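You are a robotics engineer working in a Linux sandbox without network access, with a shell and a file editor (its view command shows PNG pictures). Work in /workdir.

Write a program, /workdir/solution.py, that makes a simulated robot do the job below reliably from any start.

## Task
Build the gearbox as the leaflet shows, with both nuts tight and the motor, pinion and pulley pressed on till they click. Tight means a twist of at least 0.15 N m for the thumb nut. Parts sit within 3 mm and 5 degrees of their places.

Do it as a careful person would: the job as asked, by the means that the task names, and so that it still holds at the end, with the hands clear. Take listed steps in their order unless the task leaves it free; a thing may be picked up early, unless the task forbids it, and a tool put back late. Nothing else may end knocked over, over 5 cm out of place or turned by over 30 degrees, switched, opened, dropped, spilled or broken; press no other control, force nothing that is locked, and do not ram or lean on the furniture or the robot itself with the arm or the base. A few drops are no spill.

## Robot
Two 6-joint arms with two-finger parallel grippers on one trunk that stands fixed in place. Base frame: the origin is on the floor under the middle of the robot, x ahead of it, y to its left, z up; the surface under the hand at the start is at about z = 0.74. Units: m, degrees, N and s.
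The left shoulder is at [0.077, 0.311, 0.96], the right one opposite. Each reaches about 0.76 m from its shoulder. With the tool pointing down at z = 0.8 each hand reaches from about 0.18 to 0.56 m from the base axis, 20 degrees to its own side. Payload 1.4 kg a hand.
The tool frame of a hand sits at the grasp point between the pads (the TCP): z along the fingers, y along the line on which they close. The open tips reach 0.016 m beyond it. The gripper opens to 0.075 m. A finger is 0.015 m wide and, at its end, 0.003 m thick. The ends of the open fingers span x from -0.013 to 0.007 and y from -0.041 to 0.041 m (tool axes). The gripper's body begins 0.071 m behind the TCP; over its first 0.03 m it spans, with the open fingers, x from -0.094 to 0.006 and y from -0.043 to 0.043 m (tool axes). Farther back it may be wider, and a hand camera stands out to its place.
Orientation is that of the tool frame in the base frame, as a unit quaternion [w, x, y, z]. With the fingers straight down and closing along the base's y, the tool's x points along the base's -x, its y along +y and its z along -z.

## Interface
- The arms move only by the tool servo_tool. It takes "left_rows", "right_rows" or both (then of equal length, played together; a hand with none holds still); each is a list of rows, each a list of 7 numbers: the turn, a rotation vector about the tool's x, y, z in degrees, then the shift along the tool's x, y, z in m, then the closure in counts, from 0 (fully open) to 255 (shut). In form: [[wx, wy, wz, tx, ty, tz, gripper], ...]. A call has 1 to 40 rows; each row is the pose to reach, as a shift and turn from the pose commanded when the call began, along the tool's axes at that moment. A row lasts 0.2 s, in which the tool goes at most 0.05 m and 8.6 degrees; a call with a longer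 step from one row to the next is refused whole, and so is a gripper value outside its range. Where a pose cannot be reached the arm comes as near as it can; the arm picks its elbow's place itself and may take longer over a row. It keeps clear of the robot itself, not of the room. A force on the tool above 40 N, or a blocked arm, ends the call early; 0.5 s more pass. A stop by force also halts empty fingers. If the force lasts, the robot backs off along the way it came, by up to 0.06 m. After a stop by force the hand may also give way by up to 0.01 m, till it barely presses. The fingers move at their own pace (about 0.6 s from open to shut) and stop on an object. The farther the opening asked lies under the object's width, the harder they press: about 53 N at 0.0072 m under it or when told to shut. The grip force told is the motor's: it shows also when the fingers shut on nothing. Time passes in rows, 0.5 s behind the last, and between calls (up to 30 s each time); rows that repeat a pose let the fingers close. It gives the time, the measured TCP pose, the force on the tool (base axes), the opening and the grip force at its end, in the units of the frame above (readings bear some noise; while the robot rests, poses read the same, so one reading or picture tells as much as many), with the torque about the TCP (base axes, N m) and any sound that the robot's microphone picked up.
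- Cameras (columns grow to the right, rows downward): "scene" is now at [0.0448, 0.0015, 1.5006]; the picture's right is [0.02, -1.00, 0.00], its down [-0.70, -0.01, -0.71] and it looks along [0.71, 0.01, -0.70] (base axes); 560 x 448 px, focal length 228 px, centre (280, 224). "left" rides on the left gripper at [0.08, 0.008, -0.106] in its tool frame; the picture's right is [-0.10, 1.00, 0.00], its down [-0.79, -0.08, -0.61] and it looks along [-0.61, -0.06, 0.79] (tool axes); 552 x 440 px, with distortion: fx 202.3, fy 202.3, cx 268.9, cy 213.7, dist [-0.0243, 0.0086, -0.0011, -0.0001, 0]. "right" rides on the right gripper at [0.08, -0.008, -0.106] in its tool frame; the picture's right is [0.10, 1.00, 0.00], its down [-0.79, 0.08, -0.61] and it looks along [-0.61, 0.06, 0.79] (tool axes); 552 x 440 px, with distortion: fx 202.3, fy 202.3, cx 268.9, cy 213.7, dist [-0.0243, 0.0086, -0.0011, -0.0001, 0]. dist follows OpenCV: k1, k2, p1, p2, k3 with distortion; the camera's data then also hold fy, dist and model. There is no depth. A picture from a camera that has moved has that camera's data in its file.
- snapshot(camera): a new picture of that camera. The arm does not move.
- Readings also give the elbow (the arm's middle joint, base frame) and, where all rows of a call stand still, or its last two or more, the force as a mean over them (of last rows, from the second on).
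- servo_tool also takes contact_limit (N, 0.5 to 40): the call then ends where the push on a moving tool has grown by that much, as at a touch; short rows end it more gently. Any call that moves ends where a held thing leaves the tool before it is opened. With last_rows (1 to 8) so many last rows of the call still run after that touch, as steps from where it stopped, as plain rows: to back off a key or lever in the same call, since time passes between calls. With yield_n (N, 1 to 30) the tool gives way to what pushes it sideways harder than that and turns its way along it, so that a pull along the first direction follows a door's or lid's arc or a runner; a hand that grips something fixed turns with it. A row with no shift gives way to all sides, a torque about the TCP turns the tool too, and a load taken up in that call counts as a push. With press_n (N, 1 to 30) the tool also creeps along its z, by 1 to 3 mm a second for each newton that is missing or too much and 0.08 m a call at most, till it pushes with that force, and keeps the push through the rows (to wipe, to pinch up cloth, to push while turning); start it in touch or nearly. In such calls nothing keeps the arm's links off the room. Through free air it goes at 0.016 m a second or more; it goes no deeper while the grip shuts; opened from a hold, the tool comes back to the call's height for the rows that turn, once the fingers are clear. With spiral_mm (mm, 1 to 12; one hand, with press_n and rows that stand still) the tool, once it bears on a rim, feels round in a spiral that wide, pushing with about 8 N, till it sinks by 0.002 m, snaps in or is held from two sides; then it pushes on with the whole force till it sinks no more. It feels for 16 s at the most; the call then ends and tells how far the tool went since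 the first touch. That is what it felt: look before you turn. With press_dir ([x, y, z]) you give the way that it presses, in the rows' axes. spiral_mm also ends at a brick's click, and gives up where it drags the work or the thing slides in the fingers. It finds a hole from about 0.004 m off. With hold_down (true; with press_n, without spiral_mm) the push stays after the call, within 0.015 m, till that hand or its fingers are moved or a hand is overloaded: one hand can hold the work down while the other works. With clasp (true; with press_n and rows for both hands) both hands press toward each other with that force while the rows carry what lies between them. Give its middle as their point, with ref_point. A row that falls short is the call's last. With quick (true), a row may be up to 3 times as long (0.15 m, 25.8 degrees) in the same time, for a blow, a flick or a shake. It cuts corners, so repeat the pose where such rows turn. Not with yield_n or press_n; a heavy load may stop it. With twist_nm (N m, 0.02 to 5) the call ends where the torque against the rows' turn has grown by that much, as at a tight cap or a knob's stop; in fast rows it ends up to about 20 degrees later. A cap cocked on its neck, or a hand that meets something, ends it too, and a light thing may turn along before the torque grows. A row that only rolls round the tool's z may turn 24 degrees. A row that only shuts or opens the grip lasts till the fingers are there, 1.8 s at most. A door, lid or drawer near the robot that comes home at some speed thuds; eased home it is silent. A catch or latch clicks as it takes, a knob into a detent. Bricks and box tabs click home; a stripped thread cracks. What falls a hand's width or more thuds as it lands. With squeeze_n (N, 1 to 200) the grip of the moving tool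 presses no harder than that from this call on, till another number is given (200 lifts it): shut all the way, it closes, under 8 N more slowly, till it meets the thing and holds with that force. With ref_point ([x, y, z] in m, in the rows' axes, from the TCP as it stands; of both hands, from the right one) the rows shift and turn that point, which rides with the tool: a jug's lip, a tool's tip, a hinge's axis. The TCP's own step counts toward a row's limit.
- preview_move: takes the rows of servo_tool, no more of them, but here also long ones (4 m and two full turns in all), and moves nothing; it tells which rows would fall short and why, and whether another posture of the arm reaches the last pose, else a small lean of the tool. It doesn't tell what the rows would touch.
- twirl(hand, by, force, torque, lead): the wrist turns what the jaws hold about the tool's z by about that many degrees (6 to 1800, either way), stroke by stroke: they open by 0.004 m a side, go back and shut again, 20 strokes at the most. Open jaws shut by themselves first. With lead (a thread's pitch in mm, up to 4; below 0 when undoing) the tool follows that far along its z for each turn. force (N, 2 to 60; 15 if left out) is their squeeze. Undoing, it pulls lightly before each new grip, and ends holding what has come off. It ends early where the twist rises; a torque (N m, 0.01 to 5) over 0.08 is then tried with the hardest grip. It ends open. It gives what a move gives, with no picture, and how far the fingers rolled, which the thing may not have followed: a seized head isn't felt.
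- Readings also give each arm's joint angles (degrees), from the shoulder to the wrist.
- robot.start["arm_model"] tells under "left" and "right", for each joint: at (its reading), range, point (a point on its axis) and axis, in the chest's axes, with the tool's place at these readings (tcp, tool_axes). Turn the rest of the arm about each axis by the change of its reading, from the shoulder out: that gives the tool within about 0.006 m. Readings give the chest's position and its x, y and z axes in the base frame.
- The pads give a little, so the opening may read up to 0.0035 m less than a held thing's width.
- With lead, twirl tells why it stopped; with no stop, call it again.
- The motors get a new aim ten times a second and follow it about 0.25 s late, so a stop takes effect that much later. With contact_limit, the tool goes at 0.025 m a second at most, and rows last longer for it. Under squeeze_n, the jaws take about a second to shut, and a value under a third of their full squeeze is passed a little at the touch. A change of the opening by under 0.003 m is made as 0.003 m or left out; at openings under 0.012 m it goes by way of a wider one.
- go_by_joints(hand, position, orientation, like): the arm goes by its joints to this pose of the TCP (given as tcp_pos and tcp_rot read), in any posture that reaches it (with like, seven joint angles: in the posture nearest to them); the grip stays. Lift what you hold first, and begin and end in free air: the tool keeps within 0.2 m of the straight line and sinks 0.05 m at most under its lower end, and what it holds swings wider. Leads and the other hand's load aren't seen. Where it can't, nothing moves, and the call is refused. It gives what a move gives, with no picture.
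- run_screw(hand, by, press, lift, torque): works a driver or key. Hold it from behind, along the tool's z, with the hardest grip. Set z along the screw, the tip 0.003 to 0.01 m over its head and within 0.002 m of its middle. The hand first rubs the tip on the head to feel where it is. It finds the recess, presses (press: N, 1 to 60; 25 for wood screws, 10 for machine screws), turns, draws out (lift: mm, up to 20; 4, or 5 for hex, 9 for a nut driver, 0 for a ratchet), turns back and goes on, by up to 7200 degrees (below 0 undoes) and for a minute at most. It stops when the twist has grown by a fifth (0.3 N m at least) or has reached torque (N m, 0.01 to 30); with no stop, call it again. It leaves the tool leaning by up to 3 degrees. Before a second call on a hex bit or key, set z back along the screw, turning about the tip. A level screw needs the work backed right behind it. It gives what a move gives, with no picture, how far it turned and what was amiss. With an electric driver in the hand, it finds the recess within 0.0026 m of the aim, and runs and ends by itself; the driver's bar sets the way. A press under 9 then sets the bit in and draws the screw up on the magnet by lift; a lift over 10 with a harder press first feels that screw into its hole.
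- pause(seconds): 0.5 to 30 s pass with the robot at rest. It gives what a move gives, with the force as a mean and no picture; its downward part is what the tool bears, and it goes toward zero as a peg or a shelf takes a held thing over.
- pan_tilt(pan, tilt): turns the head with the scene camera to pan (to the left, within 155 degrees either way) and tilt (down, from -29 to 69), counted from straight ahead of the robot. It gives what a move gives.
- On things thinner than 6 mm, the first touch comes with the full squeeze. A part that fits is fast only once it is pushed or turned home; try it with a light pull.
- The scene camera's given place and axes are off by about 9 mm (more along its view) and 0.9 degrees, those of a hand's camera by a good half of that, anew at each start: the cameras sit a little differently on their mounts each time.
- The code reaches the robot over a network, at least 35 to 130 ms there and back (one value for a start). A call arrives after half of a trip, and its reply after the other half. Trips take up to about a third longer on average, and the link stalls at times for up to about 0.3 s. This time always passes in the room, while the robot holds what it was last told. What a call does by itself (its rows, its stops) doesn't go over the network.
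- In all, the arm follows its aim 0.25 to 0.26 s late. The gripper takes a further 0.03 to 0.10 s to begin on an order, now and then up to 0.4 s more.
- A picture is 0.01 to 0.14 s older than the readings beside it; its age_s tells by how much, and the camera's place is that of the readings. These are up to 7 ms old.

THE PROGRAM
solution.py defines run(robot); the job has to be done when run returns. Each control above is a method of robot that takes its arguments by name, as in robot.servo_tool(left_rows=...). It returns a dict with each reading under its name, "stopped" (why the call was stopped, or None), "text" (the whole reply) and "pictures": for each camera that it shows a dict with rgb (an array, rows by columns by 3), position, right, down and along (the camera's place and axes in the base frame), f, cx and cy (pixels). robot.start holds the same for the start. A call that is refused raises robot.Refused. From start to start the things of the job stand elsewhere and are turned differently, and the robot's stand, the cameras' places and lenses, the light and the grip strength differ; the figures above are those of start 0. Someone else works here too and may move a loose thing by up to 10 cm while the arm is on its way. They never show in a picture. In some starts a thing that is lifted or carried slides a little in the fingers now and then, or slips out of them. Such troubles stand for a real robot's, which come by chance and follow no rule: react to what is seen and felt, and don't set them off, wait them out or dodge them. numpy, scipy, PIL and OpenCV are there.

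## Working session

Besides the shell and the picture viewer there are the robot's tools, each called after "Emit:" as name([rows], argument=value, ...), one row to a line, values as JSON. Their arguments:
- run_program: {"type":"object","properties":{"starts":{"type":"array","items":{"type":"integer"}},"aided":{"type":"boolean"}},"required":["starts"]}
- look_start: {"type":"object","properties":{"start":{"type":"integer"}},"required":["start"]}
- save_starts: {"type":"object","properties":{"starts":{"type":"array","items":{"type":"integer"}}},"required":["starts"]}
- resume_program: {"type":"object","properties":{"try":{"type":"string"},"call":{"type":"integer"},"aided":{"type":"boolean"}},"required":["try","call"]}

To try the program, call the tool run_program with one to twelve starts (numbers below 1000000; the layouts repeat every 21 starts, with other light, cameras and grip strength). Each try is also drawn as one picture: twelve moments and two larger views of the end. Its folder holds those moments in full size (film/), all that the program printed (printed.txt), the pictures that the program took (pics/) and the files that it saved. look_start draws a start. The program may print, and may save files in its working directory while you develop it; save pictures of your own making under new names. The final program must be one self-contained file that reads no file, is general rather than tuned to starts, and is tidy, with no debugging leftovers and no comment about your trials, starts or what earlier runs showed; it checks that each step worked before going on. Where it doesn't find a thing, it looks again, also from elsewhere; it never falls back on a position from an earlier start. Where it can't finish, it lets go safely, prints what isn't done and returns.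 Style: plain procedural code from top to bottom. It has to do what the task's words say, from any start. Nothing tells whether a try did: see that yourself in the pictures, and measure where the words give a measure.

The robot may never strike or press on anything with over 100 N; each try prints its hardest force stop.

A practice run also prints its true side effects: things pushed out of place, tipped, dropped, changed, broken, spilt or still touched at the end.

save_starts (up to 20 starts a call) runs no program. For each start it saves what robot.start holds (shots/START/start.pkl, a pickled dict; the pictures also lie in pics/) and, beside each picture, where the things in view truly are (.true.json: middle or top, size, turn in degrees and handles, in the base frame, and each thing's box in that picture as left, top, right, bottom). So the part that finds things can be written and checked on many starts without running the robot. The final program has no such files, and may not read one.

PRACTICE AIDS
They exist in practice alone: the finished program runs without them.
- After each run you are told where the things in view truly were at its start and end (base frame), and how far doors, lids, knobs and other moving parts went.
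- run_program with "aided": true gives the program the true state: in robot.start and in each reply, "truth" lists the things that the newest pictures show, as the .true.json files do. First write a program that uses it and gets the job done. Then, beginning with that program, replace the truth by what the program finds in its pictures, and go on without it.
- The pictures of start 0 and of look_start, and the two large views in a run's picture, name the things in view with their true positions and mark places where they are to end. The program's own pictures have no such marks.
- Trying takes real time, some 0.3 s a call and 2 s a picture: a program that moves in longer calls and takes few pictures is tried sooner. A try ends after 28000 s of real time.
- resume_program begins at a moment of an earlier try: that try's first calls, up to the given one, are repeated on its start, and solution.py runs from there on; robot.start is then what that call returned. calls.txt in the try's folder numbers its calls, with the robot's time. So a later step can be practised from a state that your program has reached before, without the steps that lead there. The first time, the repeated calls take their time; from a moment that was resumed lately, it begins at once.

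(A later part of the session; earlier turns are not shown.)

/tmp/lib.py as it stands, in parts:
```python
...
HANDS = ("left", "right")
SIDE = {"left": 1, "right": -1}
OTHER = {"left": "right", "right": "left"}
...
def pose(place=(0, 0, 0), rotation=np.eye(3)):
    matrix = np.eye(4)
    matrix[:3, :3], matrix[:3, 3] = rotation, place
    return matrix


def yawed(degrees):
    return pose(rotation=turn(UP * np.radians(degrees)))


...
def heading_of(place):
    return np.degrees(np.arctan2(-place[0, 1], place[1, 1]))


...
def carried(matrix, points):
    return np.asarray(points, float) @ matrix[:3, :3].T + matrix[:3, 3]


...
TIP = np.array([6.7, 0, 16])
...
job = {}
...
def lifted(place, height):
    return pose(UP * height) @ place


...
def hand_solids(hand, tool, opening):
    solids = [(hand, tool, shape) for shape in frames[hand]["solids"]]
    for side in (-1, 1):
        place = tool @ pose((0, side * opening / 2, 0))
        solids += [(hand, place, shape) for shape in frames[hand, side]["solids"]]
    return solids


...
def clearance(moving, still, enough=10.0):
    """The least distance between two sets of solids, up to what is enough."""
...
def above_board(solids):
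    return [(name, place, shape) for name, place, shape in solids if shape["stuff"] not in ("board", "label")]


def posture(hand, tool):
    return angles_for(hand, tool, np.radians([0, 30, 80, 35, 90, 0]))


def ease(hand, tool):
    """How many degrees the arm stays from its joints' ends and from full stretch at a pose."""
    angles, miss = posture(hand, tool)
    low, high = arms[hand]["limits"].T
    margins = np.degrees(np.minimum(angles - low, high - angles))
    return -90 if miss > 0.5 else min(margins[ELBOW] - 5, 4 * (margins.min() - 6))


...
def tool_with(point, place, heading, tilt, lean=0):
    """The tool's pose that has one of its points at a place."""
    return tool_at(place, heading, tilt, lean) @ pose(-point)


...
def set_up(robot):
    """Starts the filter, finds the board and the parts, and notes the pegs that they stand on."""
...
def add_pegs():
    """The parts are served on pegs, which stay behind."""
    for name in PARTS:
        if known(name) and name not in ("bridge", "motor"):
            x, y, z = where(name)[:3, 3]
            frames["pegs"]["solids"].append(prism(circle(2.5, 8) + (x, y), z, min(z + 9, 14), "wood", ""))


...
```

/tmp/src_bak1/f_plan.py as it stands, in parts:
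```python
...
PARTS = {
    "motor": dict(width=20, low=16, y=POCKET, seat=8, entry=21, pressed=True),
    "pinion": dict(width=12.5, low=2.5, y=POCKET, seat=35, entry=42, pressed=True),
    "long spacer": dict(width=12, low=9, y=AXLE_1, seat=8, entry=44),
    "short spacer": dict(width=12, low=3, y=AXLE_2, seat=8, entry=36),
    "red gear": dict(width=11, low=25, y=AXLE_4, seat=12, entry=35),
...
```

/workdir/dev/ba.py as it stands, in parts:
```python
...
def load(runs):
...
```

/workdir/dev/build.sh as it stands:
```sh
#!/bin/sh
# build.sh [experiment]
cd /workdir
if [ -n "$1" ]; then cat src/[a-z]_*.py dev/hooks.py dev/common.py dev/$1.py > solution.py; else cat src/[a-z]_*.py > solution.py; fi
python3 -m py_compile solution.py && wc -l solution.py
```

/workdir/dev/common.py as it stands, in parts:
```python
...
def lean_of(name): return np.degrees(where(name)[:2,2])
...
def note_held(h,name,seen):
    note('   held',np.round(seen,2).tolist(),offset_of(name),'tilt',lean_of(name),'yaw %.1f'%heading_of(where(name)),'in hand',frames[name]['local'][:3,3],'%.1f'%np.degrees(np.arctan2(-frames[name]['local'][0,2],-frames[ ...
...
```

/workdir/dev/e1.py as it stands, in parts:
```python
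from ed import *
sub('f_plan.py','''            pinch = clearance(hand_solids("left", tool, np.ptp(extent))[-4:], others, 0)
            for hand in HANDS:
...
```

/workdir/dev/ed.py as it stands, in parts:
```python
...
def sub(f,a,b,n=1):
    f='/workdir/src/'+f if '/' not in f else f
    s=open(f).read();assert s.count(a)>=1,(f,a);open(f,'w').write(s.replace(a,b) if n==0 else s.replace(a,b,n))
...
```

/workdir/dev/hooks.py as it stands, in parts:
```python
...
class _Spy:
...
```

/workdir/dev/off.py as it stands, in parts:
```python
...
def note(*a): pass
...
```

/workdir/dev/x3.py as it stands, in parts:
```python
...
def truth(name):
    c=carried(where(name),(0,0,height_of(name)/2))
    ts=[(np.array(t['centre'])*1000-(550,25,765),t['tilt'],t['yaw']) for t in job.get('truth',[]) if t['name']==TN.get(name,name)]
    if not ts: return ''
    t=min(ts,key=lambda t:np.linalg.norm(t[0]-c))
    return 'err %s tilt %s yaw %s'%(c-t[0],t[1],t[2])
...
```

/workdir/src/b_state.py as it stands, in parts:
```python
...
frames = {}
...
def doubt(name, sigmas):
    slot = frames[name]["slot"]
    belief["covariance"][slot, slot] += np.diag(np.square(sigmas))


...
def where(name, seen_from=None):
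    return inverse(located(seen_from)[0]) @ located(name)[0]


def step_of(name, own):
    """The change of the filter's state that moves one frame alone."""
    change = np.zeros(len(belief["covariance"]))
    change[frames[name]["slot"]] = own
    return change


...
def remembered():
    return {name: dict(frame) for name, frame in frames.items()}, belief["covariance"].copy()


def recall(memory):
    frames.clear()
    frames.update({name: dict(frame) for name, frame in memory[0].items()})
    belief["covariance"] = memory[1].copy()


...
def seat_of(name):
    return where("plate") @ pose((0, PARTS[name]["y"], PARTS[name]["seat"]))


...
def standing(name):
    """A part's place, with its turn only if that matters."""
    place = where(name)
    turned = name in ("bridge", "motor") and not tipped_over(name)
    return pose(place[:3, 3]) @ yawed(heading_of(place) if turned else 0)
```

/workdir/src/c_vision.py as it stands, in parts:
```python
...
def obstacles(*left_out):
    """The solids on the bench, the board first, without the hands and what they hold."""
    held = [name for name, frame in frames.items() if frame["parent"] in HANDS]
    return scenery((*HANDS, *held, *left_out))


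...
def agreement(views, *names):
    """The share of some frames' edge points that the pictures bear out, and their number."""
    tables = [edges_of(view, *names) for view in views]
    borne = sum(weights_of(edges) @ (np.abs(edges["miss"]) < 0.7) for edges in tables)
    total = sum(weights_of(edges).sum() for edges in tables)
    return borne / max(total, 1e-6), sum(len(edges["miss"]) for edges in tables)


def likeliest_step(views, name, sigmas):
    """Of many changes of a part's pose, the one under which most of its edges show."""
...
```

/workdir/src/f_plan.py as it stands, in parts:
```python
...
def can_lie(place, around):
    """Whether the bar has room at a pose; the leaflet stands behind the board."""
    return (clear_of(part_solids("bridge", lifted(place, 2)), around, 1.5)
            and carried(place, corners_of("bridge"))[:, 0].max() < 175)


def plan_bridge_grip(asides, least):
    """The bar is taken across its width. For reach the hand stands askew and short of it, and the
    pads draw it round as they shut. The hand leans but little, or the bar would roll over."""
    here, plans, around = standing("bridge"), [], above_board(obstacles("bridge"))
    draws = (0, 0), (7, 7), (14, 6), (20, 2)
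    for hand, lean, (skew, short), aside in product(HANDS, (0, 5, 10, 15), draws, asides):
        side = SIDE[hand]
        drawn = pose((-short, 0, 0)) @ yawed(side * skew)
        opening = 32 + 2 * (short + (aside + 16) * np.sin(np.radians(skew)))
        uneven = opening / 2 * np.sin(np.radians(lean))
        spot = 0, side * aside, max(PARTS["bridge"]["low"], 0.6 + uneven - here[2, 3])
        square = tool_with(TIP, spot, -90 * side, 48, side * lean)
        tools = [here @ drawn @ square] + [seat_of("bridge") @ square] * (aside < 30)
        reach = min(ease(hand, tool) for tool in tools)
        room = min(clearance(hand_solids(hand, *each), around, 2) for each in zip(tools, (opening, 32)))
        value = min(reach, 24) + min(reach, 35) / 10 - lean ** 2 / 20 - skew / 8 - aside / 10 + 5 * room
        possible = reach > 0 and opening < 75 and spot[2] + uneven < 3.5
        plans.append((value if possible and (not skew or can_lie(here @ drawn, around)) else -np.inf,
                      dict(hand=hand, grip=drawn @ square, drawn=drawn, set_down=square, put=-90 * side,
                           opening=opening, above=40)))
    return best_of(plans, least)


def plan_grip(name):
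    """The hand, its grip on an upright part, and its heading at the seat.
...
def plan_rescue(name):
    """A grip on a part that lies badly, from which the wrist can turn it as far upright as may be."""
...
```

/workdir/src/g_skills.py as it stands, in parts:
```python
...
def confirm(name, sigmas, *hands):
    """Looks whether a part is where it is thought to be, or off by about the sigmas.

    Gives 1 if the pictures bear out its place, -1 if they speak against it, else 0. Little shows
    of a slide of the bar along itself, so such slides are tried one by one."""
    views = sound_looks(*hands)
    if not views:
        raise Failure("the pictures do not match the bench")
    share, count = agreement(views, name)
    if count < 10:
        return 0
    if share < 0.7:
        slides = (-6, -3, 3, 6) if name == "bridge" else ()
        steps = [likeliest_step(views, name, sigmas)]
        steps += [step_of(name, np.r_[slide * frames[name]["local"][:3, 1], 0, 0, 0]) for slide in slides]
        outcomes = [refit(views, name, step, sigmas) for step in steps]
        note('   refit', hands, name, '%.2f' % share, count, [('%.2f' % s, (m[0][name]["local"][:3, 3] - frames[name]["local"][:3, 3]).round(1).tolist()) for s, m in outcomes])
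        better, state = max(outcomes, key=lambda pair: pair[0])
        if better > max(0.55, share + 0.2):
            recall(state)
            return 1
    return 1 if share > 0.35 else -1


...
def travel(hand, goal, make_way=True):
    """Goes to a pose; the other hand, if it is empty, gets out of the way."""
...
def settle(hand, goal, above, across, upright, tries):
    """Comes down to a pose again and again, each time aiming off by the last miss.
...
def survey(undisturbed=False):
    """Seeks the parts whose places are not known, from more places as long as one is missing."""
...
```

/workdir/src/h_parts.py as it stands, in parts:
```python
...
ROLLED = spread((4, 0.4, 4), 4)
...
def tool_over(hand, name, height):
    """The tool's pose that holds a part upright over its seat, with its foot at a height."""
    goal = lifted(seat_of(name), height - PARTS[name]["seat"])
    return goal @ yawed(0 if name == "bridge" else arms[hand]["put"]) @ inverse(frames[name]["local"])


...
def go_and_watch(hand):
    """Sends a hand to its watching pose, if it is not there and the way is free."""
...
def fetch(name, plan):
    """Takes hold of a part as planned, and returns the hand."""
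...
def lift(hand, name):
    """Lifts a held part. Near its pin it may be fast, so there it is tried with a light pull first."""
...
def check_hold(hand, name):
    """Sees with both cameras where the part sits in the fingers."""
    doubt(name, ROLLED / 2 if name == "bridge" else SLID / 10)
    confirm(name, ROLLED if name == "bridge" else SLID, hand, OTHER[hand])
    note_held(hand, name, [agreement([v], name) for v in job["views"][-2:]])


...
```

```bash
cd /workdir; for s in 52 1 35 12 38; do echo == $s; grep -h "=====\|pick\|gap\|settle\|held\|refit" runs/021_start$s/dev.txt | head -7 | cut -c1-220; done; cat > /tmp/q1.py <<'E'
import sys,glob,pickle,numpy as np
for d in sorted(glob.glob('/workdir/runs/%s_*'%sys.argv[1])):
    L=[];f=open(d+'/log.pkl','rb')
    while True:
        try:L.append(pickle.load(f))
        except EOFError:break
    for i,(n,k,r,_) in enumerate(L):
        if k.get('squeeze_n')==200:
            h='left' if 'left_rows' in k else 'right'
            p=[L[j][2] for j in range(i) if L[j][0]=='servo_tool'][-1]
            print(d[-8:],((np.array(r[h+'_tcp_pos'])-p[h+'_tcp_pos'])*1000).round(1),(np.array(r[h+'_joint angles'])-p[h+'_joint angles']).round(1),r[h+'_joint angles'][3])
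E
python3 /tmp/q1.py 021
```

```text
== 52
[15 23 50] ===== bridge left tilt 50 -70.0 -90 True
[21 49 75]    settle [ 1.26  1.24 -1.27] [ 0.08  0.06 -0.01]
[22 50 81] pick [100.25   2.76   9.89] off [-0.37 -1.6   1.09]
[23 52 86] gap 3.8 50.9
== 1
[15 23 58] ===== bridge left tilt 49 -69.99999999999999 -90 True
[21 50 83]    settle [-0.19  2.89 -2.05] [0.25 0.33 0.12]
[22 53 86]    settle [-2.73  1.82 -3.31] [0.2  0.46 0.14]
[23 54 89]    settle [-1.29 -0.77 -1.56] [-0.21  0.58  0.12]
[24 56 93]    settle [-1.02  0.5   0.14] [ 0.22  0.04 -0.03]
[24 56 93] pick [100.07   2.95   9.97] off [ 1.01 -0.44 -0.17]
[25 57 97] gap 21.0 51.6
== 35
[15 22 50] ===== bridge left tilt 50 -70.0 -90 True
[21 48 71]    settle [ 1.65  2.81 -2.74] [-0.04  0.08  0.14]
[22 50 74]    settle [-2.06  1.09 -3.56] [0.32 0.69 0.34]
[23 52 79]    settle [ 0.76 -0.36 -0.68] [-0.03 -0.24 -0.08]
[23 52 79] pick [100.06   2.54   9.9 ] off [-0.71  0.35  0.71]
[24 53 84] gap 21.1 54.9
[26 55 91]    held [[0.94, 231.0]] [102.02  -0.24 -27.85] tilt [-0.19 -0.97] yaw 20.7 in hand [ 6.44 -0.66 17.73] 48.4 err [ 0.03  0.22 -0.33] tilt 1 yaw -69.0
== 12
[17 25 69] ===== bridge left tilt 49 -75.99999999999999 -90 True
[23 51 93]    settle [-0.97  3.01 -3.68] [0.19 0.6  0.28]
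[24 53 96]    settle [ 0.34  1.81 -2.65] [-0.01  0.1   0.2 ]
[25 55 100]    settle [-2.04 -0.61 -0.89] [ 0.03  0.16 -0.09]
[26 56 107]    settle [-1.26 -0.88 -0.65] [ 0.29  0.23 -0.18]
[26 56 107] pick [100.24   2.73   9.95] off [1.18 0.94 0.6 ]
[27 58 112] gap 21.1 57.0
== 38
[15 22 48] ===== bridge left tilt 49 -75.99999999999999 -90 True
[21 48 71]    settle [ 0.41  3.54 -3.53] [ 0.12 -0.1   0.18]
[22 50 76]    settle [-0.75  0.57 -0.72] [0.24 0.13 0.28]
[22 50 76] pick [100.16   2.59   9.86] off [ 0.74 -0.49  0.68]
[23 52 83] gap 20.9 56.3
[25 53 90]    held [[0.88, 161.0]] [ 98.84  -0.35 -25.24] tilt [-1.86 -0.9 ] yaw 13.7 in hand [-12.34  -0.37  34.2 ] 48.5 err [-0.3   1.06  0.28] tilt 2 yaw -76.0
[28 57 98]    held [[0.81, 157.0], [0.97, 107.0]] [-1.39  1.36 17.54] tilt [ 0.13 -0.28] yaw 0.4 in hand [-13.11  -0.43  35.28] 48.3 err [ 0.58 -0.17  0.06] tilt 0 yaw -90.0
1_start1 [ 4.2 -1.9  3.7] [ 0.   0.1  0.  -0.3 -1.1 -0.3 -0.2] 51.6
_start12 [ 3.  -1.2  1.6] [ 0.   0.   0.   0.  -1.  -0.3 -0.2] 48.8
_start13 [ 1.3 -0.3  1.6] [ 0.   0.   0.  -0.2 -0.2  0.  -0.5] 51.7
_start15 [2.  0.7 0. ] [-0.2  0.2  0.  -0.1 -0.4 -0.2 -0.2] 47.9
_start35 [ 4.5 -1.9  3.1] [-0.1  0.2  0.  -0.6 -0.8 -0.2 -0.4] 41.9
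_start37 [ 4.2 -0.4  2.8] [-0.1 -0.1  0.   0.1 -1.3 -0.4 -0.1] 49.4
_start38 [ 3.  -0.3  1.1] [-0.1  0.1  0.   0.  -0.9 -0.2  0. ] 50.8
1_start4 [ 3.1 -1.3  3.7] [ 0.   0.1  0.  -0.7 -0.3 -0.2 -0.2] 47.8
_start52 [11.3 -5.2 15.1] [ 0.   0.1  0.  -2.  -0.9 -0.5 -0.4] 48.2
1_start6 [ 2.6 -1.1  0.9] [-0.2  0.   0.  -0.1 -0.5 -0.1 -0.1] 44.4
1_start7 [ 2.3 -1.2  2.2] [ 0.   0.   0.  -0.1 -0.8 -0.3 -0.5] 49.4
1_start9 [ 1.   0.7 -1.6] [-0.2  0.5  0.  -0.4 -0.1 -0.3 -0.4] 54.1
```

```bash
cd /workdir; time (ls runs | grep ^021 | OMP_NUM_THREADS=1 xargs -P2 -n1 python3 dev/snap.py 2>&1 | tail -12)
```

```text
021_start1 28 37 38
021_start13 28 35 36
021_start15 28 40 41
021_start35 28 37 38
021_start37 28 36 37
021_start38 28 35 36
021_start4 28 33 34
Failure('the fingers missed the bridge')
021_start52 16 22 23
021_start6 28 38 39
021_start7 28 37 38
021_start9 28 40 41
real	1m52.789s
user	3m36.995s
sys	0m1.558s
```

```bash
cd /workdir; cat > /tmp/q2.py <<'E'
import sys;sys.path.insert(0,'/workdir/dev')
from st import *
cands=[(0,0,0,0),(0,0,0,25),(14,6,0,25),(14,6,5,25),(14,6,10,25),(17,4,5,25),(20,2,0,25),(20,2,5,0),(20,2,5,25),(20,2,10,0),(14,6,5,35),(14,6,0,35),(20,2,0,35)]
print(' '*12,cands)
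for run in sys.argv[1:]:
    ST=pickle.load(open(f'/workdir/runs/{run}/states.pkl','rb'))[0]
    s=[s for s in ST if s[0]=='confirm'][0]
    load(run,'confirm',s[1]);here=standing('bridge');around=above_board(obstacles('bridge'))
    for hand in HANDS:
        side=SIDE[hand];out=[]
        for skew,short,lean,aside in cands:
            drawn=pose((-short,0,0))@yawed(side*skew);sq=tool_with(TIP,(0,side*aside,-5),-90*side,48,side*lean)
            a,m=posture(hand,here@drawn@sq);opening=32+2*(short+(aside+16)*np.sin(np.radians(skew)))
            out.append('%3.0f/%3.0f/%.0f'%(np.degrees(a[2]) if m<.5 else -m,ease(hand,seat_of('bridge')@sq),min(clearance(hand_solids(hand,t,o),around,2) for t,o in((here@drawn@sq,opening),(seat_of('bridge')@sq,32)))))
        print('%-11s'%run[4:],hand[0],' '.join(out))
E
python3 /tmp/q2.py 021_start1 021_start52 021_start35 021_start4 021_start6 021_start12 021_start13 021_start9 021_start15
```

```text
             [(0, 0, 0, 0), (0, 0, 0, 25), (14, 6, 0, 25), (14, 6, 5, 25), (14, 6, 10, 25), (17, 4, 5, 25), (20, 2, 0, 25), (20, 2, 5, 0), (20, 2, 5, 25), (20, 2, 10, 0), (14, 6, 5, 35), (14, 6, 0, 35), (20, 2, 0, 35)]
start1      l -41/ 39/2 -39/ 42/2  -1/ 42/2  41/ 51/2  54/ 59/2  46/ 51/2  37/ 42/2  38/ 49/2  50/ 51/1  50/ 57/2  45/ 52/2  25/ 42/2  42/ 42/2
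start1      r -64/ 21/2 -59/ 27/2 -24/ 27/2 -12/ 39/2  17/ 48/2  -8/ 39/1 -15/ 27/-3 -17/ 34/2  -4/ 39/-6  -7/ 44/2  -8/ 40/2 -20/ 29/2 -10/ 29/-3
start52     l -54/ 30/2 -51/ 33/2 -14/ 33/2  -1/ 44/2  42/ 53/2  29/ 44/2  -4/ 33/1  -3/ 41/2  37/ 44/-0  37/ 50/2  26/ 45/2 -11/ 34/2  17/ 34/1
start52     r -62/ 20/1 -57/ 26/0 -21/ 26/2 -10/ 38/2  27/ 48/2  -6/ 38/-0 -13/ 26/-5 -15/ 34/2  -2/ 38/-8  -5/ 44/2  -6/ 40/2 -18/ 28/2  -8/ 28/-5
start35     l -60/ 25/2 -58/ 28/2 -20/ 28/2  -8/ 41/2  34/ 50/2  -3/ 41/2 -11/ 28/2 -10/ 38/2  24/ 41/1  26/ 48/2  -4/ 41/2 -17/ 29/2  -7/ 29/2
start35     r -56/ 26/2 -51/ 32/1 -15/ 32/2  -4/ 42/2  37/ 51/2  18/ 42/0  -7/ 32/-5  -9/ 38/2  29/ 42/-7  21/ 47/2  19/ 43/2 -12/ 33/2  -2/ 33/-5
start4      l -44/ 37/2 -41/ 40/2  -3/ 40/2  38/ 49/2  52/ 57/2  44/ 49/2  34/ 40/1  35/ 47/2  48/ 49/-1  48/ 55/2  42/ 50/2  16/ 40/2  40/ 40/1
start4      r -52/ 30/2 -47/ 35/2 -11/ 35/2  19/ 45/2  42/ 53/2  30/ 45/1  -3/ 35/-4  -5/ 41/2  36/ 45/-6  32/ 49/2  31/ 46/2  -8/ 37/2  25/ 37/-4
start6      l -58/ 26/2 -55/ 29/2 -17/ 29/2  -5/ 41/2  37/ 50/2  16/ 41/2  -8/ 29/1  -7/ 38/2  30/ 41/-1  30/ 48/2  -1/ 42/2 -14/ 30/2  -4/ 30/1
start6      r -52/ 31/2 -47/ 35/1 -11/ 35/2  20/ 45/2  42/ 53/2  31/ 45/2  -3/ 35/-3  -5/ 41/2  37/ 45/-6  33/ 49/2  31/ 46/2  -8/ 37/2  25/ 37/-3
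start12     l -50/ 33/2 -48/ 36/2 -10/ 36/2  27/ 46/2  45/ 54/2  35/ 46/2  16/ 36/2  20/ 43/2  41/ 46/0  41/ 52/2  33/ 47/2  -7/ 36/2  29/ 36/2
start12     r -64/ 18/2 -59/ 25/1 -24/ 25/2 -12/ 37/2  17/ 46/2  -8/ 37/-0 -15/ 25/-5 -17/ 32/2  -4/ 37/-7  -7/ 42/2  -8/ 38/2 -20/ 27/2 -10/ 27/-5
start13     l -43/ 39/2 -40/ 42/2  -2/ 42/2  40/ 51/2  53/ 59/2  46/ 51/2  36/ 42/2  38/ 49/2  50/ 51/1  50/ 57/2  44/ 52/2  21/ 42/2  42/ 42/2
start13     r -53/ 29/2 -48/ 34/1 -13/ 34/2  -1/ 44/2  40/ 52/2  27/ 44/0  -4/ 34/-4  -7/ 39/2  34/ 44/-7  28/ 48/2  28/ 45/2  -9/ 35/2  20/ 35/-4
start9      l -40/ 41/2 -37/ 43/2  22/ 43/2  44/ 52/2  56/ 60/2  49/ 52/2  41/ 43/1  42/ 50/2  53/ 52/0  53/ 58/2  48/ 53/2  31/ 44/2  45/ 44/1
start9      r -52/ 30/2 -47/ 35/2 -11/ 35/2  20/ 45/2  42/ 53/2  30/ 45/1  -3/ 35/-3  -5/ 41/2  36/ 45/-6  32/ 49/2  31/ 46/2  -7/ 37/2  25/ 37/-3
start15     l -36/ 43/2 -33/ 45/2  31/ 45/2  48/ 54/2  58/ 62/2  52/ 54/2  45/ 45/1  45/ 52/2  55/ 54/-0  55/ 59/2  51/ 55/2  36/ 46/2  49/ 46/1
start15     r -43/ 36/2 -38/ 41/1  -3/ 41/2  38/ 49/2  50/ 57/2  43/ 49/1  33/ 41/-4  29/ 46/2  46/ 49/-7  43/ 54/2  43/ 51/2  22/ 42/2  40/ 42/-4
```

```bash
cd /workdir; for r in runs/020_*; do echo $r; grep -A12 "===== bridge" $r/dev.txt | grep "=====\|held\|pick" | head -3 | cut -c1-200; done; python3 /tmp/r11.py 020
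```

```text
runs/020_start21
[295 511 2304] ===== bridge right tilt 48 75.99999999999999 90 True
runs/020_start35
[277 495 2076] ===== bridge right tilt 49 69.99999999999999 90 True
[284 512 2120] pick [100.21   2.5    9.78] off [ 0.92 -1.26  0.83]
[290 521 2181]    held [[0.69, 218.0], [0.39, 72.0]] [ 8.15 -5.33 22.88] tilt [-1.76  0.44] yaw -1.0 in hand [-7.35  0.68 31.76] 48.4 err [-1.42 -6.39  3.41] tilt 7 yaw -92.0
runs/020_start37
[290 535 2268] ===== bridge left tilt 48 -70.0 -90 True
[298 550 2309] pick [100.35   2.39   9.76] off [-1.   -0.41 -0.39]
runs/020_start38
[269 467 1973] ===== bridge left tilt 48 -70.0 -90 True
[306 518 2281] ===== bridge left tilt 48 -90.0 -90 True
[310 525 2298] pick [-4.71  2.28 52.22] off [-0.26 -0.37 -0.05]
runs/020_start44
[262 481 2075] ===== bridge right tilt 49 75.99999999999999 90 True
[269 499 2118] pick [100.24   2.48   9.82] off [-0.93  1.68  0.9 ]
[275 507 2162]    held [[0.89, 189.0], [0.94, 52.0]] [ 0.21 -4.24 19.26] tilt [-0.63  0.64] yaw -0.5 in hand [-9.21  0.75 35.  ] 48.3 err [-0.37 -0.3  -0.22] tilt 1 yaw -91.0
runs/020_start47
[289 522 2328] ===== bridge right tilt 49 75.99999999999999 90 True
[297 542 2381] pick [100.16   2.48   9.83] off [1.66 0.23 1.04]
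[303 549 2418]    held [[0.87, 187.0], [0.97, 54.0]] [-0.21 -1.18 21.08] tilt [-0.37  0.35] yaw -0.4 in hand [-11.15   0.27  36.04] 48.5 err [ 0.27 -0.51  0.61] tilt 1 yaw -90.0
runs/020_start48
[277 485 2128] ===== bridge right tilt 49 69.99999999999999 90 True
[283 496 2158] pick [100.26   2.41   9.76] off [0.94 0.08 1.09]
[289 504 2197]    held [[0.96, 188.0], [0.94, 54.0]] [ 0.41 -4.25 20.55] tilt [-0.34  0.87] yaw 0.1 in hand [-11.86   0.26  35.76] 48.6 err [-0.09 -0.28  0.07] tilt 1 yaw -90.0
runs/020_start52
[274 494 2130] ===== bridge left tilt 49 -69.99999999999999 -90 True
[282 512 2185] pick [100.18   2.49   9.79] off [0.99 0.43 0.45]
[288 520 2238]    held [[0.58, 167.0], [0.61, 110.0]] [ 2.28  3.88 22.84] tilt [-1.42 -0.81] yaw 0.3 in hand [-8.25 -0.49 35.48] 49.0 err [-0.22  4.45 -0.64] tilt 8 yaw -90.0
020_start21 [99, 3, 12] t0 y-91.0 g64.2 | [99, 3, 12] t0 y-91.0 g64.2 | [97, 2, 12] t0 y-92.0 g64.2
020_start35 [106, 6, 11] t9 y-112.0 g20.7 | [104, 3, 24] t9 y-112.0 g20.7 | [4, 4, 70] t7 y-92.0 g20.7
020_start37 [101, -2, 13] t6 y-69.0 g20.9 | [99, -1, 30] t5 y-69.0 g20.9 | [-3, 2, 76] t2 y-89.0 g20.9
020_start38 [101, -1, 13] t4 y-69.0 g21.2 | [99, 0, 29] t3 y-69.0 g21.2 | [-4, 4, 74] t1 y-90.0 g21.2
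020_start44 [98, 6, 13] t4 y-102.0 g20.9 | [94, 5, 27] t3 y-102.0 g20.9 | [-5, -1, 70] t1 y-91.0 g20.9
020_start47 [100, 5, 13] t4 y-104.0 g21.1 | [98, 4, 27] t4 y-104.0 g21.1 | [-6, 2, 71] t0 y-90.0 g21.1
020_start48 [103, 4, 13] t1 y-111.0 g21.5 | [100, 3, 27] t1 y-111.0 g21.5 | [-5, -1, 71] t1 y-90.0 g21.3
020_start52 [106, 1, 12] t7 y-69.0 g21.1 | [104, 3, 28] t6 y-69.0 g20.8 | [-3, 2, 74] t8 y-90.0 g20.8
```

```bash
cd /workdir; grep -h "refit\|held" runs/021_start1/dev.txt | cut -c1-330; cat > /tmp/q3.py <<'E'
import sys;sys.path.insert(0,'/workdir/dev')
from st import *
import off
def show(tag):
    B=where('bridge');print(tag,truth('bridge'),'roll %.1f pitch %.1f yaw %.1f'%(*lean_of('bridge'),heading_of(B)))
run=sys.argv[1]
ST=pickle.load(open(f'/workdir/runs/{run}/states.pkl','rb'))[0]
cs=[s for s in ST if s[0]=='confirm' and s[3]['bridge']['parent']]
print([(s[1],s[2][2:]) for s in cs])
load(run,'confirm',cs[0][1]);show('before')
hand=cs[0][2][2]
confirm('bridge',ROLLED,hand);show('lift')
for s in cs[1:]:
    job['i']=s[1]
    doubt('bridge',ROLLED/2);confirm('bridge',ROLLED,hand,OTHER[hand]);show(' hold')
E
python3 /tmp/q3.py 021_start1 | cut -c1-330
```

```text
[27 59 105]    refit ('left',) bridge 0.46 256 [('0.48', [1.2, -0.1, -1.5]), ('0.55', [-4.2, -0.1, 4.8]), ('0.56', [-2.2, -0.1, 2.3]), ('0.44', [1.8, 0.1, -2.6]), ('0.53', [4.0, 0.1, -4.7])]
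[27 59 105]    held [[0.53, 270.0]] [103.87   5.26 -23.15] tilt [-0.33 -1.39] yaw 18.9 in hand [10.58 -0.41  9.97] 49.9 err [-2.15  8.64 -1.63] tilt 8 yaw -71.0
[30 65 119]    refit ('left', 'right') bridge 0.34 298 [('0.39', [0.3, 0.0, -0.4]), ('0.47', [-4.3, -0.1, 5.0]), ('0.33', [-1.4, -0.1, 1.8]), ('0.32', [1.3, 0.1, -1.7]), ('0.40', [3.4, 0.2, -4.2])]
[30 65 119]    held [[0.46, 259.0], [0.24, 44.0]] [-1.46  6.4  17.57] tilt [-1.26 -0.27] yaw 1.0 in hand [10.87 -0.42  9.23] 49.4 err [ 0.48  8.85 -0.9 ] tilt 7 yaw -89.0
[35 74 136]    refit ('left', 'right') bridge 0.44 301 [('0.44', [0.0, 0.0, 0.0]), ('0.49', [-3.9, -0.0, 4.4]), ('0.40', [-1.6, 0.0, 2.2]), ('0.41', [1.3, 0.1, -1.9]), ('0.45', [3.6, 0.1, -4.1])]
[35 74 136]    held [[0.48, 262.0], [0.36, 48.0]] [ 1.65 -0.62 23.31] tilt [-0.32  0.29] yaw 0.0 in hand [10.78 -0.25  8.87] 49.3 err [ 0.62  9.88 -1.16] tilt 6 yaw -90.0
[38 79 147]    refit ('left', 'right') bridge 0.45 302 [('0.46', [0.4, 0.1, -0.5]), ('0.48', [-4.0, 0.0, 4.4]), ('0.36', [-1.8, -0.0, 2.2]), ('0.42', [1.5, 0.1, -2.1]), ('0.44', [3.7, 0.1, -4.2])]
[38 79 147]    held [[0.46, 262.0], [0.4, 48.0]] [ 0.03  1.03 18.74] tilt [-0.53 -0.29] yaw 0.3 in hand [10.88 -0.17  8.66] 49.2 err [-0.02  9.51 -0.73] tilt 5 yaw -90.0
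[(26, ('left',)), (28, ('left', 'right')), (33, ('left', 'right')), (36, ('left', 'right'))]
before  roll 0.5 pitch -0.1 yaw 20.1
      refit ('left',) bridge 0.46 256 [('0.48', [1.2, -0.1, -1.5]), ('0.55', [-4.2, -0.1, 4.8]), ('0.56', [-2.2, -0.1, 2.3]), ('0.44', [1.8, 0.1, -2.6]), ('0.53', [4.0, 0.1, -4.7])]
lift err [-2.15  8.64 -1.63] tilt 8 yaw -71.0 roll -0.3 pitch -1.4 yaw 18.9
      refit ('left', 'right') bridge 0.34 298 [('0.39', [0.3, 0.0, -0.4]), ('0.47', [-4.3, -0.1, 5.0]), ('0.33', [-1.4, -0.1, 1.8]), ('0.32', [1.3, 0.1, -1.7]), ('0.40', [3.4, 0.2, -4.2])]
 hold err [ 0.48  8.85 -0.9 ] tilt 7 yaw -89.0 roll -1.3 pitch -0.3 yaw 1.0
      refit ('left', 'right') bridge 0.42 298 [('0.45', [0.3, 0.1, -0.5]), ('0.47', [-4.0, -0.0, 4.4]), ('0.41', [-1.6, -0.0, 2.1]), ('0.42', [1.4, 0.1, -2.0]), ('0.44', [3.6, 0.2, -4.2])]
 hold err [ 0.62  9.99 -1.21] tilt 6 yaw -90.0 roll -0.2 pitch 0.2 yaw 0.0
      refit ('left', 'right') bridge 0.45 301 [('0.44', [0.4, -0.1, -0.3]), ('0.48', [-3.9, 0.0, 4.2]), ('0.36', [-1.9, -0.0, 2.2]), ('0.43', [1.5, 0.1, -2.1]), ('0.43', [3.6, 0.1, -4.1])]
 hold err [-0.02  9.52 -0.75] tilt 5 yaw -90.0 roll -0.5 pitch -0.3 yaw 0.4
```

```bash
cd /workdir; cp -r src dev/src_021; cat dev/ed.py; python3 - <<'E'
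import sys;sys.path.insert(0,'/workdir/dev')
from ed import *
sub('g_skills.py','''        slides = (-6, -3, 3, 6) if name == "bridge" else ()
        steps = [likeliest_step(views, name, sigmas)]
        steps += [step_of(name, np.r_[slide * frames[name]["local"][:3, 1], 0, 0, 0]) for slide in slides]
''','''        steps, along = [likeliest_step(views, name, sigmas)], frames[name]["local"][:3, 1]
        for slide, roll in product(range(-12, 13, 4), (-0.1, 0, 0.1)) if name == "bridge" else ():
            steps.append(step_of(name, np.r_[slide * along, roll * along]))
''')
E
for s in 1 7; do (time OMP_NUM_THREADS=1 python3 /tmp/q3.py 021_start$s) 2>&1 | sed 's/, \[[^]]*\])/)/g; s/[()'"'"']//g' | cut -c1-250 & done; wait
```

```text
import re
def sub(f,a,b,n=1):
    f='/workdir/src/'+f if '/' not in f else f
    s=open(f).read();assert s.count(a)>=1,(f,a);open(f,'w').write(s.replace(a,b) if n==0 else s.replace(a,b,n))
def func(f,name,new):
    f='/workdir/src/'+f if '/' not in f else f
    s=open(f).read();i=s.index('def %s('%name);m=re.search(r'\n\n\n(?=\S)',s[i:]);j=i+m.start() if m else len(s.rstrip())
    new=new.strip('\n')
    open(f,'w').write(s[:i]+new+s[j:] if new else s[:i].rstrip('\n')+s[j:])
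[25, left,, 27, left, right, 31, left, right, 36, left, right]
before  roll 1.0 pitch -0.3 yaw 14.1
      refit left, bridge 0.53 242 [0.52, 0.77, 0.82, 0.55, 0.72, 0.80, 0.62, 0.64, 0.68, 0.48, 0.53, 0.50, 0.54, 0.49, 0.45, 0.48, 0.47, 0.39, 0.40, 0.48, 0.40, 0.39]
lift err [ 0.25 -1.19 -0.13] tilt 1 yaw -75.0 roll 0.6 pitch -0.7 yaw 15.2
 hold err [-0.44  0.39  0.53] tilt 1 yaw -89.0 roll 0.6 pitch 0.3 yaw 0.7
 hold err [-0.41 -0.06  0.04] tilt 0 yaw -90.0 roll -0.4 pitch -0.2 yaw -0.1
 hold err [-0.33 -0.24  0.21] tilt 1 yaw -90.0 roll 0.5 pitch -0.0 yaw -0.0

real	0m10.531s
user	0m10.389s
sys	0m0.084s
[26, left,, 28, left, right, 33, left, right, 36, left, right]
before  roll 0.5 pitch -0.1 yaw 20.1
      refit left, bridge 0.46 256 [0.48, 0.41, 0.52, 0.45, 0.68, 0.58, 0.50, 0.68, 0.56, 0.48, 0.45, 0.49, 0.49, 0.55, 0.49, 0.48, 0.53, 0.54, 0.49, 0.46, 0.48, 0.34]
lift err [-0.93  3.93 -1.74] tilt 8 yaw -71.0 roll -6.6 pitch -3.8 yaw 19.0
      refit left, right bridge 0.58 287 [0.86, 0.48, 0.46, 0.39, 0.52, 0.40, 0.42, 0.56, 0.43, 0.46, 0.56, 0.54, 0.45, 0.52, 0.53, 0.41, 0.39, 0.43, 0.35, 0.42, 0.46, 0.37]
 hold err [ 0.2  -0.31  0.27] tilt 7 yaw -89.0 roll -6.9 pitch 0.4 yaw 0.9
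 hold err [ 0.2   0.55 -0.13] tilt 6 yaw -90.0 roll -6.3 pitch 0.6 yaw 0.2
 hold err [-0.31 -0.37  0.07] tilt 5 yaw -90.0 roll -5.8 pitch 0.1 yaw 0.4

real	0m21.859s
user	0m21.634s
sys	0m0.116s
```

```bash
cd /workdir; python3 - <<'E'
import sys;sys.path.insert(0,'/workdir/dev')
from ed import *
sub('g_skills.py','''Little shows
    of a slide of the bar along itself, so such slides are tried one by one."""''','''Little shows
    of a slide of the bar along itself or of its roll, so these are tried one by one."""''')
sub('f_plan.py','''    draws = (0, 0), (7, 7), (14, 6), (20, 2)
''','''    draws = (0, 0), (7, 7), (14, 6)
''')
sub('f_plan.py','''value = min(reach, 24) + min(reach, 35) / 10 - lean ** 2 / 20 - skew / 8 - aside / 10 + 5 * room''','''value = min(reach, 18) + min(reach, 35) / 4 - lean ** 2 / 20 - skew / 8 - aside / 20 + 5 * room''')
sub('f_plan.py','spot[2] + uneven < 3.5','spot[2] + uneven < 2.5')
E
sed -n '/^def plan_bridge_grip/,/^def plan_grip/p' src/f_plan.py
cat > /tmp/q4.py <<'E'
import sys;sys.path.insert(0,'/workdir/dev')
from st import *
for run in sys.argv[1:]:
    ST=pickle.load(open(f'/workdir/runs/{run}/states.pkl','rb'))[0]
    s=[s for s in ST if s[0]=='confirm'][0]
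    load(run,'confirm',s[1])
    for n in list(PARTS)[:10]:
        frames[n].update(parent=None,local=seat_of(n))
    for dx in (0,-20,-45):
        if dx: frames['bridge']['local']=pose((100+dx,2.5,10 if dx>-15 else 0))
        p=plan_grip('bridge') or plan_rescue('bridge')
        if p: g=p['grip'];print(run,dx,p['hand'],'head %.0f lean %.0f'%(heading_of(g),np.degrees(np.arcsin(g[2,1]))),carried(g,TIP).round(1),'ease %.0f'%ease(p['hand'],standing('bridge')@g),'put' in p)
E
python3 /tmp/q4.py 021_start1 021_start52 021_start35 021_start4 021_start6 021_start12 021_start13 021_start9 021_start15 021_start37 021_start38 021_start7
```

```text
def plan_bridge_grip(asides, least):
    """The bar is taken across its width. For reach the hand stands askew and short of it, and the
    pads draw it round as they shut. The hand leans but little, or the bar would roll over."""
    here, plans, around = standing("bridge"), [], above_board(obstacles("bridge"))
    draws = (0, 0), (7, 7), (14, 6)
    for hand, lean, (skew, short), aside in product(HANDS, (0, 5, 10, 15), draws, asides):
        side = SIDE[hand]
        drawn = pose((-short, 0, 0)) @ yawed(side * skew)
        opening = 32 + 2 * (short + (aside + 16) * np.sin(np.radians(skew)))
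        uneven = opening / 2 * np.sin(np.radians(lean))
        spot = 0, side * aside, max(PARTS["bridge"]["low"], 0.6 + uneven - here[2, 3])
        square = tool_with(TIP, spot, -90 * side, 48, side * lean)
        tools = [here @ drawn @ square] + [seat_of("bridge") @ square] * (aside < 30)
        reach = min(ease(hand, tool) for tool in tools)
        room = min(clearance(hand_solids(hand, *each), around, 2) for each in zip(tools, (opening, 32)))
        value = min(reach, 18) + min(reach, 35) / 4 - lean ** 2 / 20 - skew / 8 - aside / 20 + 5 * room
        possible = reach > 0 and opening < 75 and spot[2] + uneven < 2.5
        plans.append((value if possible and (not skew or can_lie(here @ drawn, around)) else -np.inf,
                      dict(hand=hand, grip=drawn @ square, drawn=drawn, set_down=square, put=-90 * side,
                           opening=opening, above=40)))
    return best_of(plans, least)


def plan_grip(name):
      plan value 2.6
      plan value 13.5
021_start1 0 left head -90 lean 15 [ 0. 75. -4.] ease 15 True
      plan value -inf
      plan value -inf
      plan value -inf
      plan value -inf
      plan value 23.6
021_start52 0 left head -76 lean 10 [-12.   24.3  -3.8] ease 20 True
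      plan value -inf
      plan value -inf
      plan value -inf
      plan value -inf
      plan value 20.0
021_start35 0 right head 76 lean -10 [-12.  -24.3  -3.4] ease 14 True
      plan value -inf
      plan value -inf
      plan value -inf
      plan value -inf
      plan value 26.4
021_start4 0 left head -76 lean 10 [-6.  0. -4.] ease 20 True
      plan value -inf
      plan value -inf
      plan value -inf
      plan value -inf
      plan value -inf
      plan value 0.7
021_start6 0 right head 90 lean -15 [  0. -75.  -4.] ease 5 True
      plan value -inf
      plan value -inf
      plan value -inf
      plan value -inf
      plan value -inf
      plan value -inf
      plan value -inf
      plan value -inf
      plan value -inf
      plan value -inf
      plan value -0.4
      plan value 10.8
021_start13 0 left head -90 lean 15 [ 0. 75. -4.] ease 13 True
      plan value -inf
      plan value -inf
      plan value -inf
      plan value -inf
      plan value 8.0
021_start9 0 left head -90 lean 15 [ 0. 25. -4.] ease 12 True
      plan value -inf
      plan value -inf
      plan value -inf
      plan value -inf
      plan value 30.1
021_start15 0 left head -76 lean 5 [-12.   24.3  -4. ] ease 26 True
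      plan value -inf
      plan value -inf
      plan value -inf
      plan value 16.7
021_start15 -45 left head -90 lean -0 [ 0.  75.   0.6] ease 8 True
      plan value -inf
      plan value 9.7
021_start37 0 right head 90 lean -15 [  0. -75.  -4.] ease 12 True
      plan value -inf
      plan value -inf
      plan value -inf
      plan value -inf
      plan value 25.8
021_start38 0 left head -76 lean 10 [-6.  0. -4.] ease 18 True
      plan value -inf
      plan value -inf
      plan value -inf
      plan value -inf
      plan value 29.2
021_start7 0 left head -76 lean 5 [-12.   24.3  -4. ] ease 22 True
      plan value -inf
      plan value -inf
      plan value -inf
      plan value -inf
```

```bash
cd /workdir; cat > /tmp/q5.py <<'E'
import sys;sys.path.insert(0,'/workdir/dev')
from st import *
for run in sys.argv[1:]:
    ST=pickle.load(open(f'/workdir/runs/{run}/states.pkl','rb'))[0]
    out=[]
    for s in [s for s in ST if s[0] in('confirm','travel')][-9:]:
        f=s[3]['bridge']
        if not f['parent'] and f['solids']: out.append('%s %d %s'%(s[0][0],s[1],f['local'][:3,3].round(1)))
    print(run,out)
E
python3 /tmp/q5.py 021_start1 021_start52 021_start6 021_start12 021_start13 021_start9 021_start37; sed -n 1,175p src/e_search.py | sed -n '/^def ground/,$p'
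```

```text
021_start1 ['t 15 [103.   2.  10.]', 't 16 [103.   2.  10.]', 'c 18 [101.9   3.3   9.2]', 'c 20 [100.   3.  10.]']
021_start52 ['t 15 [102.   2.  10.]', 't 16 [102.   2.  10.]', 'c 18 [100.3   2.5  10. ]', 'c 20 [100.2   2.6   9.9]']
021_start6 ['t 15 [102.   2.  10.]', 't 16 [102.   2.  10.]', 'c 18 [101.2   2.3   9.3]', 'c 20 [100.1   2.6  10. ]']
021_start12 ['t 17 [103.   2.  10.]', 't 18 [103.   2.  10.]', 'c 20 [101.5   3.    9.5]', 'c 22 [100.2   2.8   9.9]']
021_start13 ['t 15 [103.   3.  10.]', 't 16 [103.   3.  10.]', 'c 18 [101.4   3.1   9.4]', 'c 20 [100.3   2.8   9.9]']
021_start9 ['t 17 [103.   3.  10.]', 't 18 [103.   3.  10.]', 'c 20 [101.3   3.1   9.5]', 'c 22 [100.1   2.7  10. ]']
021_start37 ['t 15 [102.   2.  10.]', 't 16 [102.   2.  10.]', 'c 18 [101.1   2.7   9.5]', 'c 20 [100.3   2.5   9.8]']
def ground(name):
    """Places for a part on the board and on top of what is known to stand on it."""
    sky = 1e5 * UP
    directions = unit(grid((0, 0, 0), 144, 298, 4) - sky)
    spots = sky + directions * cast(sky, directions, obstacles())[0][:, None]
    if name == "bridge":
        heights = spots[:, 2].reshape(73, -1)
        spots[:, 2] = cv2.dilate(heights * (heights < 11), np.ones((7, 51))).ravel()
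    return spots


def search(views, name, spots, rest, yaws):
    """The score and the pose of the likeliest place for a part that rests in a given way."""
    corners = carried(rest, corners_of(name))
    hints = np.zeros(len(spots))
    for view in views:
        best = np.max([gain_map(view, shape["stuff"], top) for shape in SHAPES[name] for top in (0, 1)], 0)
        row, column, shown = pixels_of(view, spots + UP * (corners[:, 2].max() - 3))
        hints += shown * cv2.dilate(np.maximum(cv2.blur(best, (3, 3)), 0), np.ones((5, 5)))[row, column]
    spots = spots[np.argsort(-hints)[:np.clip((hints > 0.1).sum(), 1, 2500 if name == "bridge" else 600)]]
    step = 4
    while step >= 1:
        table = np.array([scores(views, name, yawed(yaw) @ rest, spots) for yaw in yaws])
        i, j = np.unravel_index(table.argmax(), table.shape)
        found = table[i, j], pose(spots[j]) @ yawed(yaws[i]) @ rest
        step /= 2
        spots = grid(spots[j], 2 * step, 2 * step, step)
        if len(yaws) > 1:
            yaws = yaws[i] + (yaws[1] - yaws[0]) / 2 * np.arange(-1, 2)
    return found


def seek(views, name, spots, rests):
    """Scores and poses of the likeliest places for a part, one for each way to rest, the best first."""
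    part, found = PARTS[name], []
    for view in views:
        explain(view)
    for degrees in rests:
        yaws = np.arange(0, 360, 20) if degrees % 180 else [0]
        if degrees == 0:
            yaws = {"bridge": np.arange(-84, 85, 6), "motor": np.arange(-90, 90, 30)}.get(name, yaws)
        rest = resting(name, turn((np.radians(degrees), 0, 0)))
        found.append(search(views, name, spots, rest, yaws))
        if degrees == 90 and name not in EITHER_WAY:
            about_face = heading_of(found[-1][1] @ inverse(rest)) + np.array([160, 180, 200])
            found.append(search(views, name, spots, rest, about_face))
    if part["tried"]:
        on_pin = seat_of(name)[:3, 3] + np.arange(part["entry"] - part["seat"] + 1)[:, None] * UP
        score, place = search(views, name, on_pin, yawed(90 * (name == "motor")), [0])
        found.append((1.2 * score, place))
    note('   seek', name, [('%.2f' % s, int(tipping_of(p)), middle_of(name, p).round().tolist()) for s, p in found])
    return sorted(found, key=lambda pair: -pair[0])


def put_in_mind(name, place):
    """Enters a part that was found into the filter. On the bare board its height is known."""
    aloft = carried(place, corners_of(name))[:, 2].min() > 1
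    if tipping_of(place) > 1:
        sigmas = spread((2.5, 2.5, 0.3 + aloft), (1.5 + 1.5 * aloft, 1.5 + 1.5 * aloft, 10))
    elif name == "bridge":
        sigmas = spread((2.5, 2.5, 1.5), (1.5 * PARTS[name]["tried"], 0, 2))
    else:
        sigmas = spread((2.5, 2.5, 1.5 * aloft), (0, 0, 15 * (name == "motor")))
    set_frame(name, None, place, sigmas, SHAPES[name])


def try_place(views, name, place):
    """Fits a part's edges in earlier pictures, beginning at a guess. Returns the share that shows."""
    put_in_mind(name, place)
    views = [dict(view, frame="earlier camera") for view in views]
    for view in views:
        set_frame("earlier camera", None, view["eye"], spread(0.3, 0.1))
        fit(view, earlier=True)
    return agreement(views, name)[0]
```

```bash
cd /workdir; python3 - <<'E'
import sys;sys.path.insert(0,'/workdir/dev')
from ed import *
sub('f_plan.py','spot[2] + uneven < 2.5','spot[2] + uneven < 3')
sub('f_plan.py','lifted(place, 2)), around, 1.5)','lifted(place, 4)), around, 1.5)')
E
sed -i "s/s=\[s for s in ST if s\[0\]=='confirm'\]\[0\]/s=[s for s in ST if s[0]=='confirm'][1]/; s/for dx in (0,-20,-45)/for dx in (0,)/" /tmp/q4.py
python3 /tmp/q4.py 021_start1 021_start52 021_start35 021_start4 021_start6 021_start12 021_start13 021_start9 021_start15 021_start37 021_start38 021_start7 | paste - -
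```

```text
      plan value 29.2	021_start1 0 left head -76 lean 5 [-12.   24.3  -4. ] ease 22 True
      plan value 23.9	021_start52 0 left head -76 lean 10 [-12.   24.3  -3.8] ease 21 True
      plan value 20.9	021_start35 0 right head 76 lean -10 [-12.  -24.3  -3.8] ease 15 True
      plan value 26.9	021_start4 0 left head -76 lean 5 [-12.   24.3  -4. ] ease 17 True
      plan value 25.5	021_start6 0 right head 76 lean -10 [-12.  -24.3  -3.9] ease 22 True
      plan value 25.3	021_start12 0 left head -76 lean 10 [-12.   24.3  -3.8] ease 27 True
      plan value 29.0	021_start13 0 left head -76 lean 5 [-12.   24.3  -4. ] ease 21 True
      plan value 29.6	021_start9 0 left head -76 lean 5 [-12.   24.3  -4. ] ease 23 True
      plan value 30.2	021_start15 0 left head -76 lean 5 [-12.   24.3  -4. ] ease 26 True
      plan value 25.9	021_start37 0 left head -76 lean 10 [-6.  0. -4.] ease 19 True
      plan value 26.1	021_start38 0 left head -76 lean 10 [-6.  0. -4.] ease 20 True
      plan value 29.7	021_start7 0 left head -76 lean 5 [-12.   24.3  -4. ] ease 24 True
```

```bash
cd /workdir; cat > dev/z4.py <<'E'
def run(robot):
    robot=_Spy(robot);set_up(robot);survey(undisturbed=True);add_pegs();name='bridge'
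    memory=remembered();frames[name]['local']=pose((100.2,2.5,9.8))
    for n in list(PARTS)[:10]: frames[n].update(parent=None,local=seat_of(n))
    plan=plan_grip(name);recall(memory);note('PLAN',plan['hand'],carried(plan['grip'],TIP),np.degrees(np.arcsin(plan['grip'][2,1])))
    hand=fetch(name,plan);lift(hand,name);confirm(name,ROLLED,hand);note_held(hand,name,[agreement([v],name) for v in job["views"][-1:]])
    travel(hand,tool_over(hand,name,71));go_and_watch(OTHER[hand])
    for _ in range(2):
        check_hold(hand,name)
        settle(hand,tool_over(hand,name,68),tool_over(hand,name,74),0.9,2,3)
    check_hold(hand,name)
E
sh dev/build.sh z4
```

```text
2184 solution.py
```

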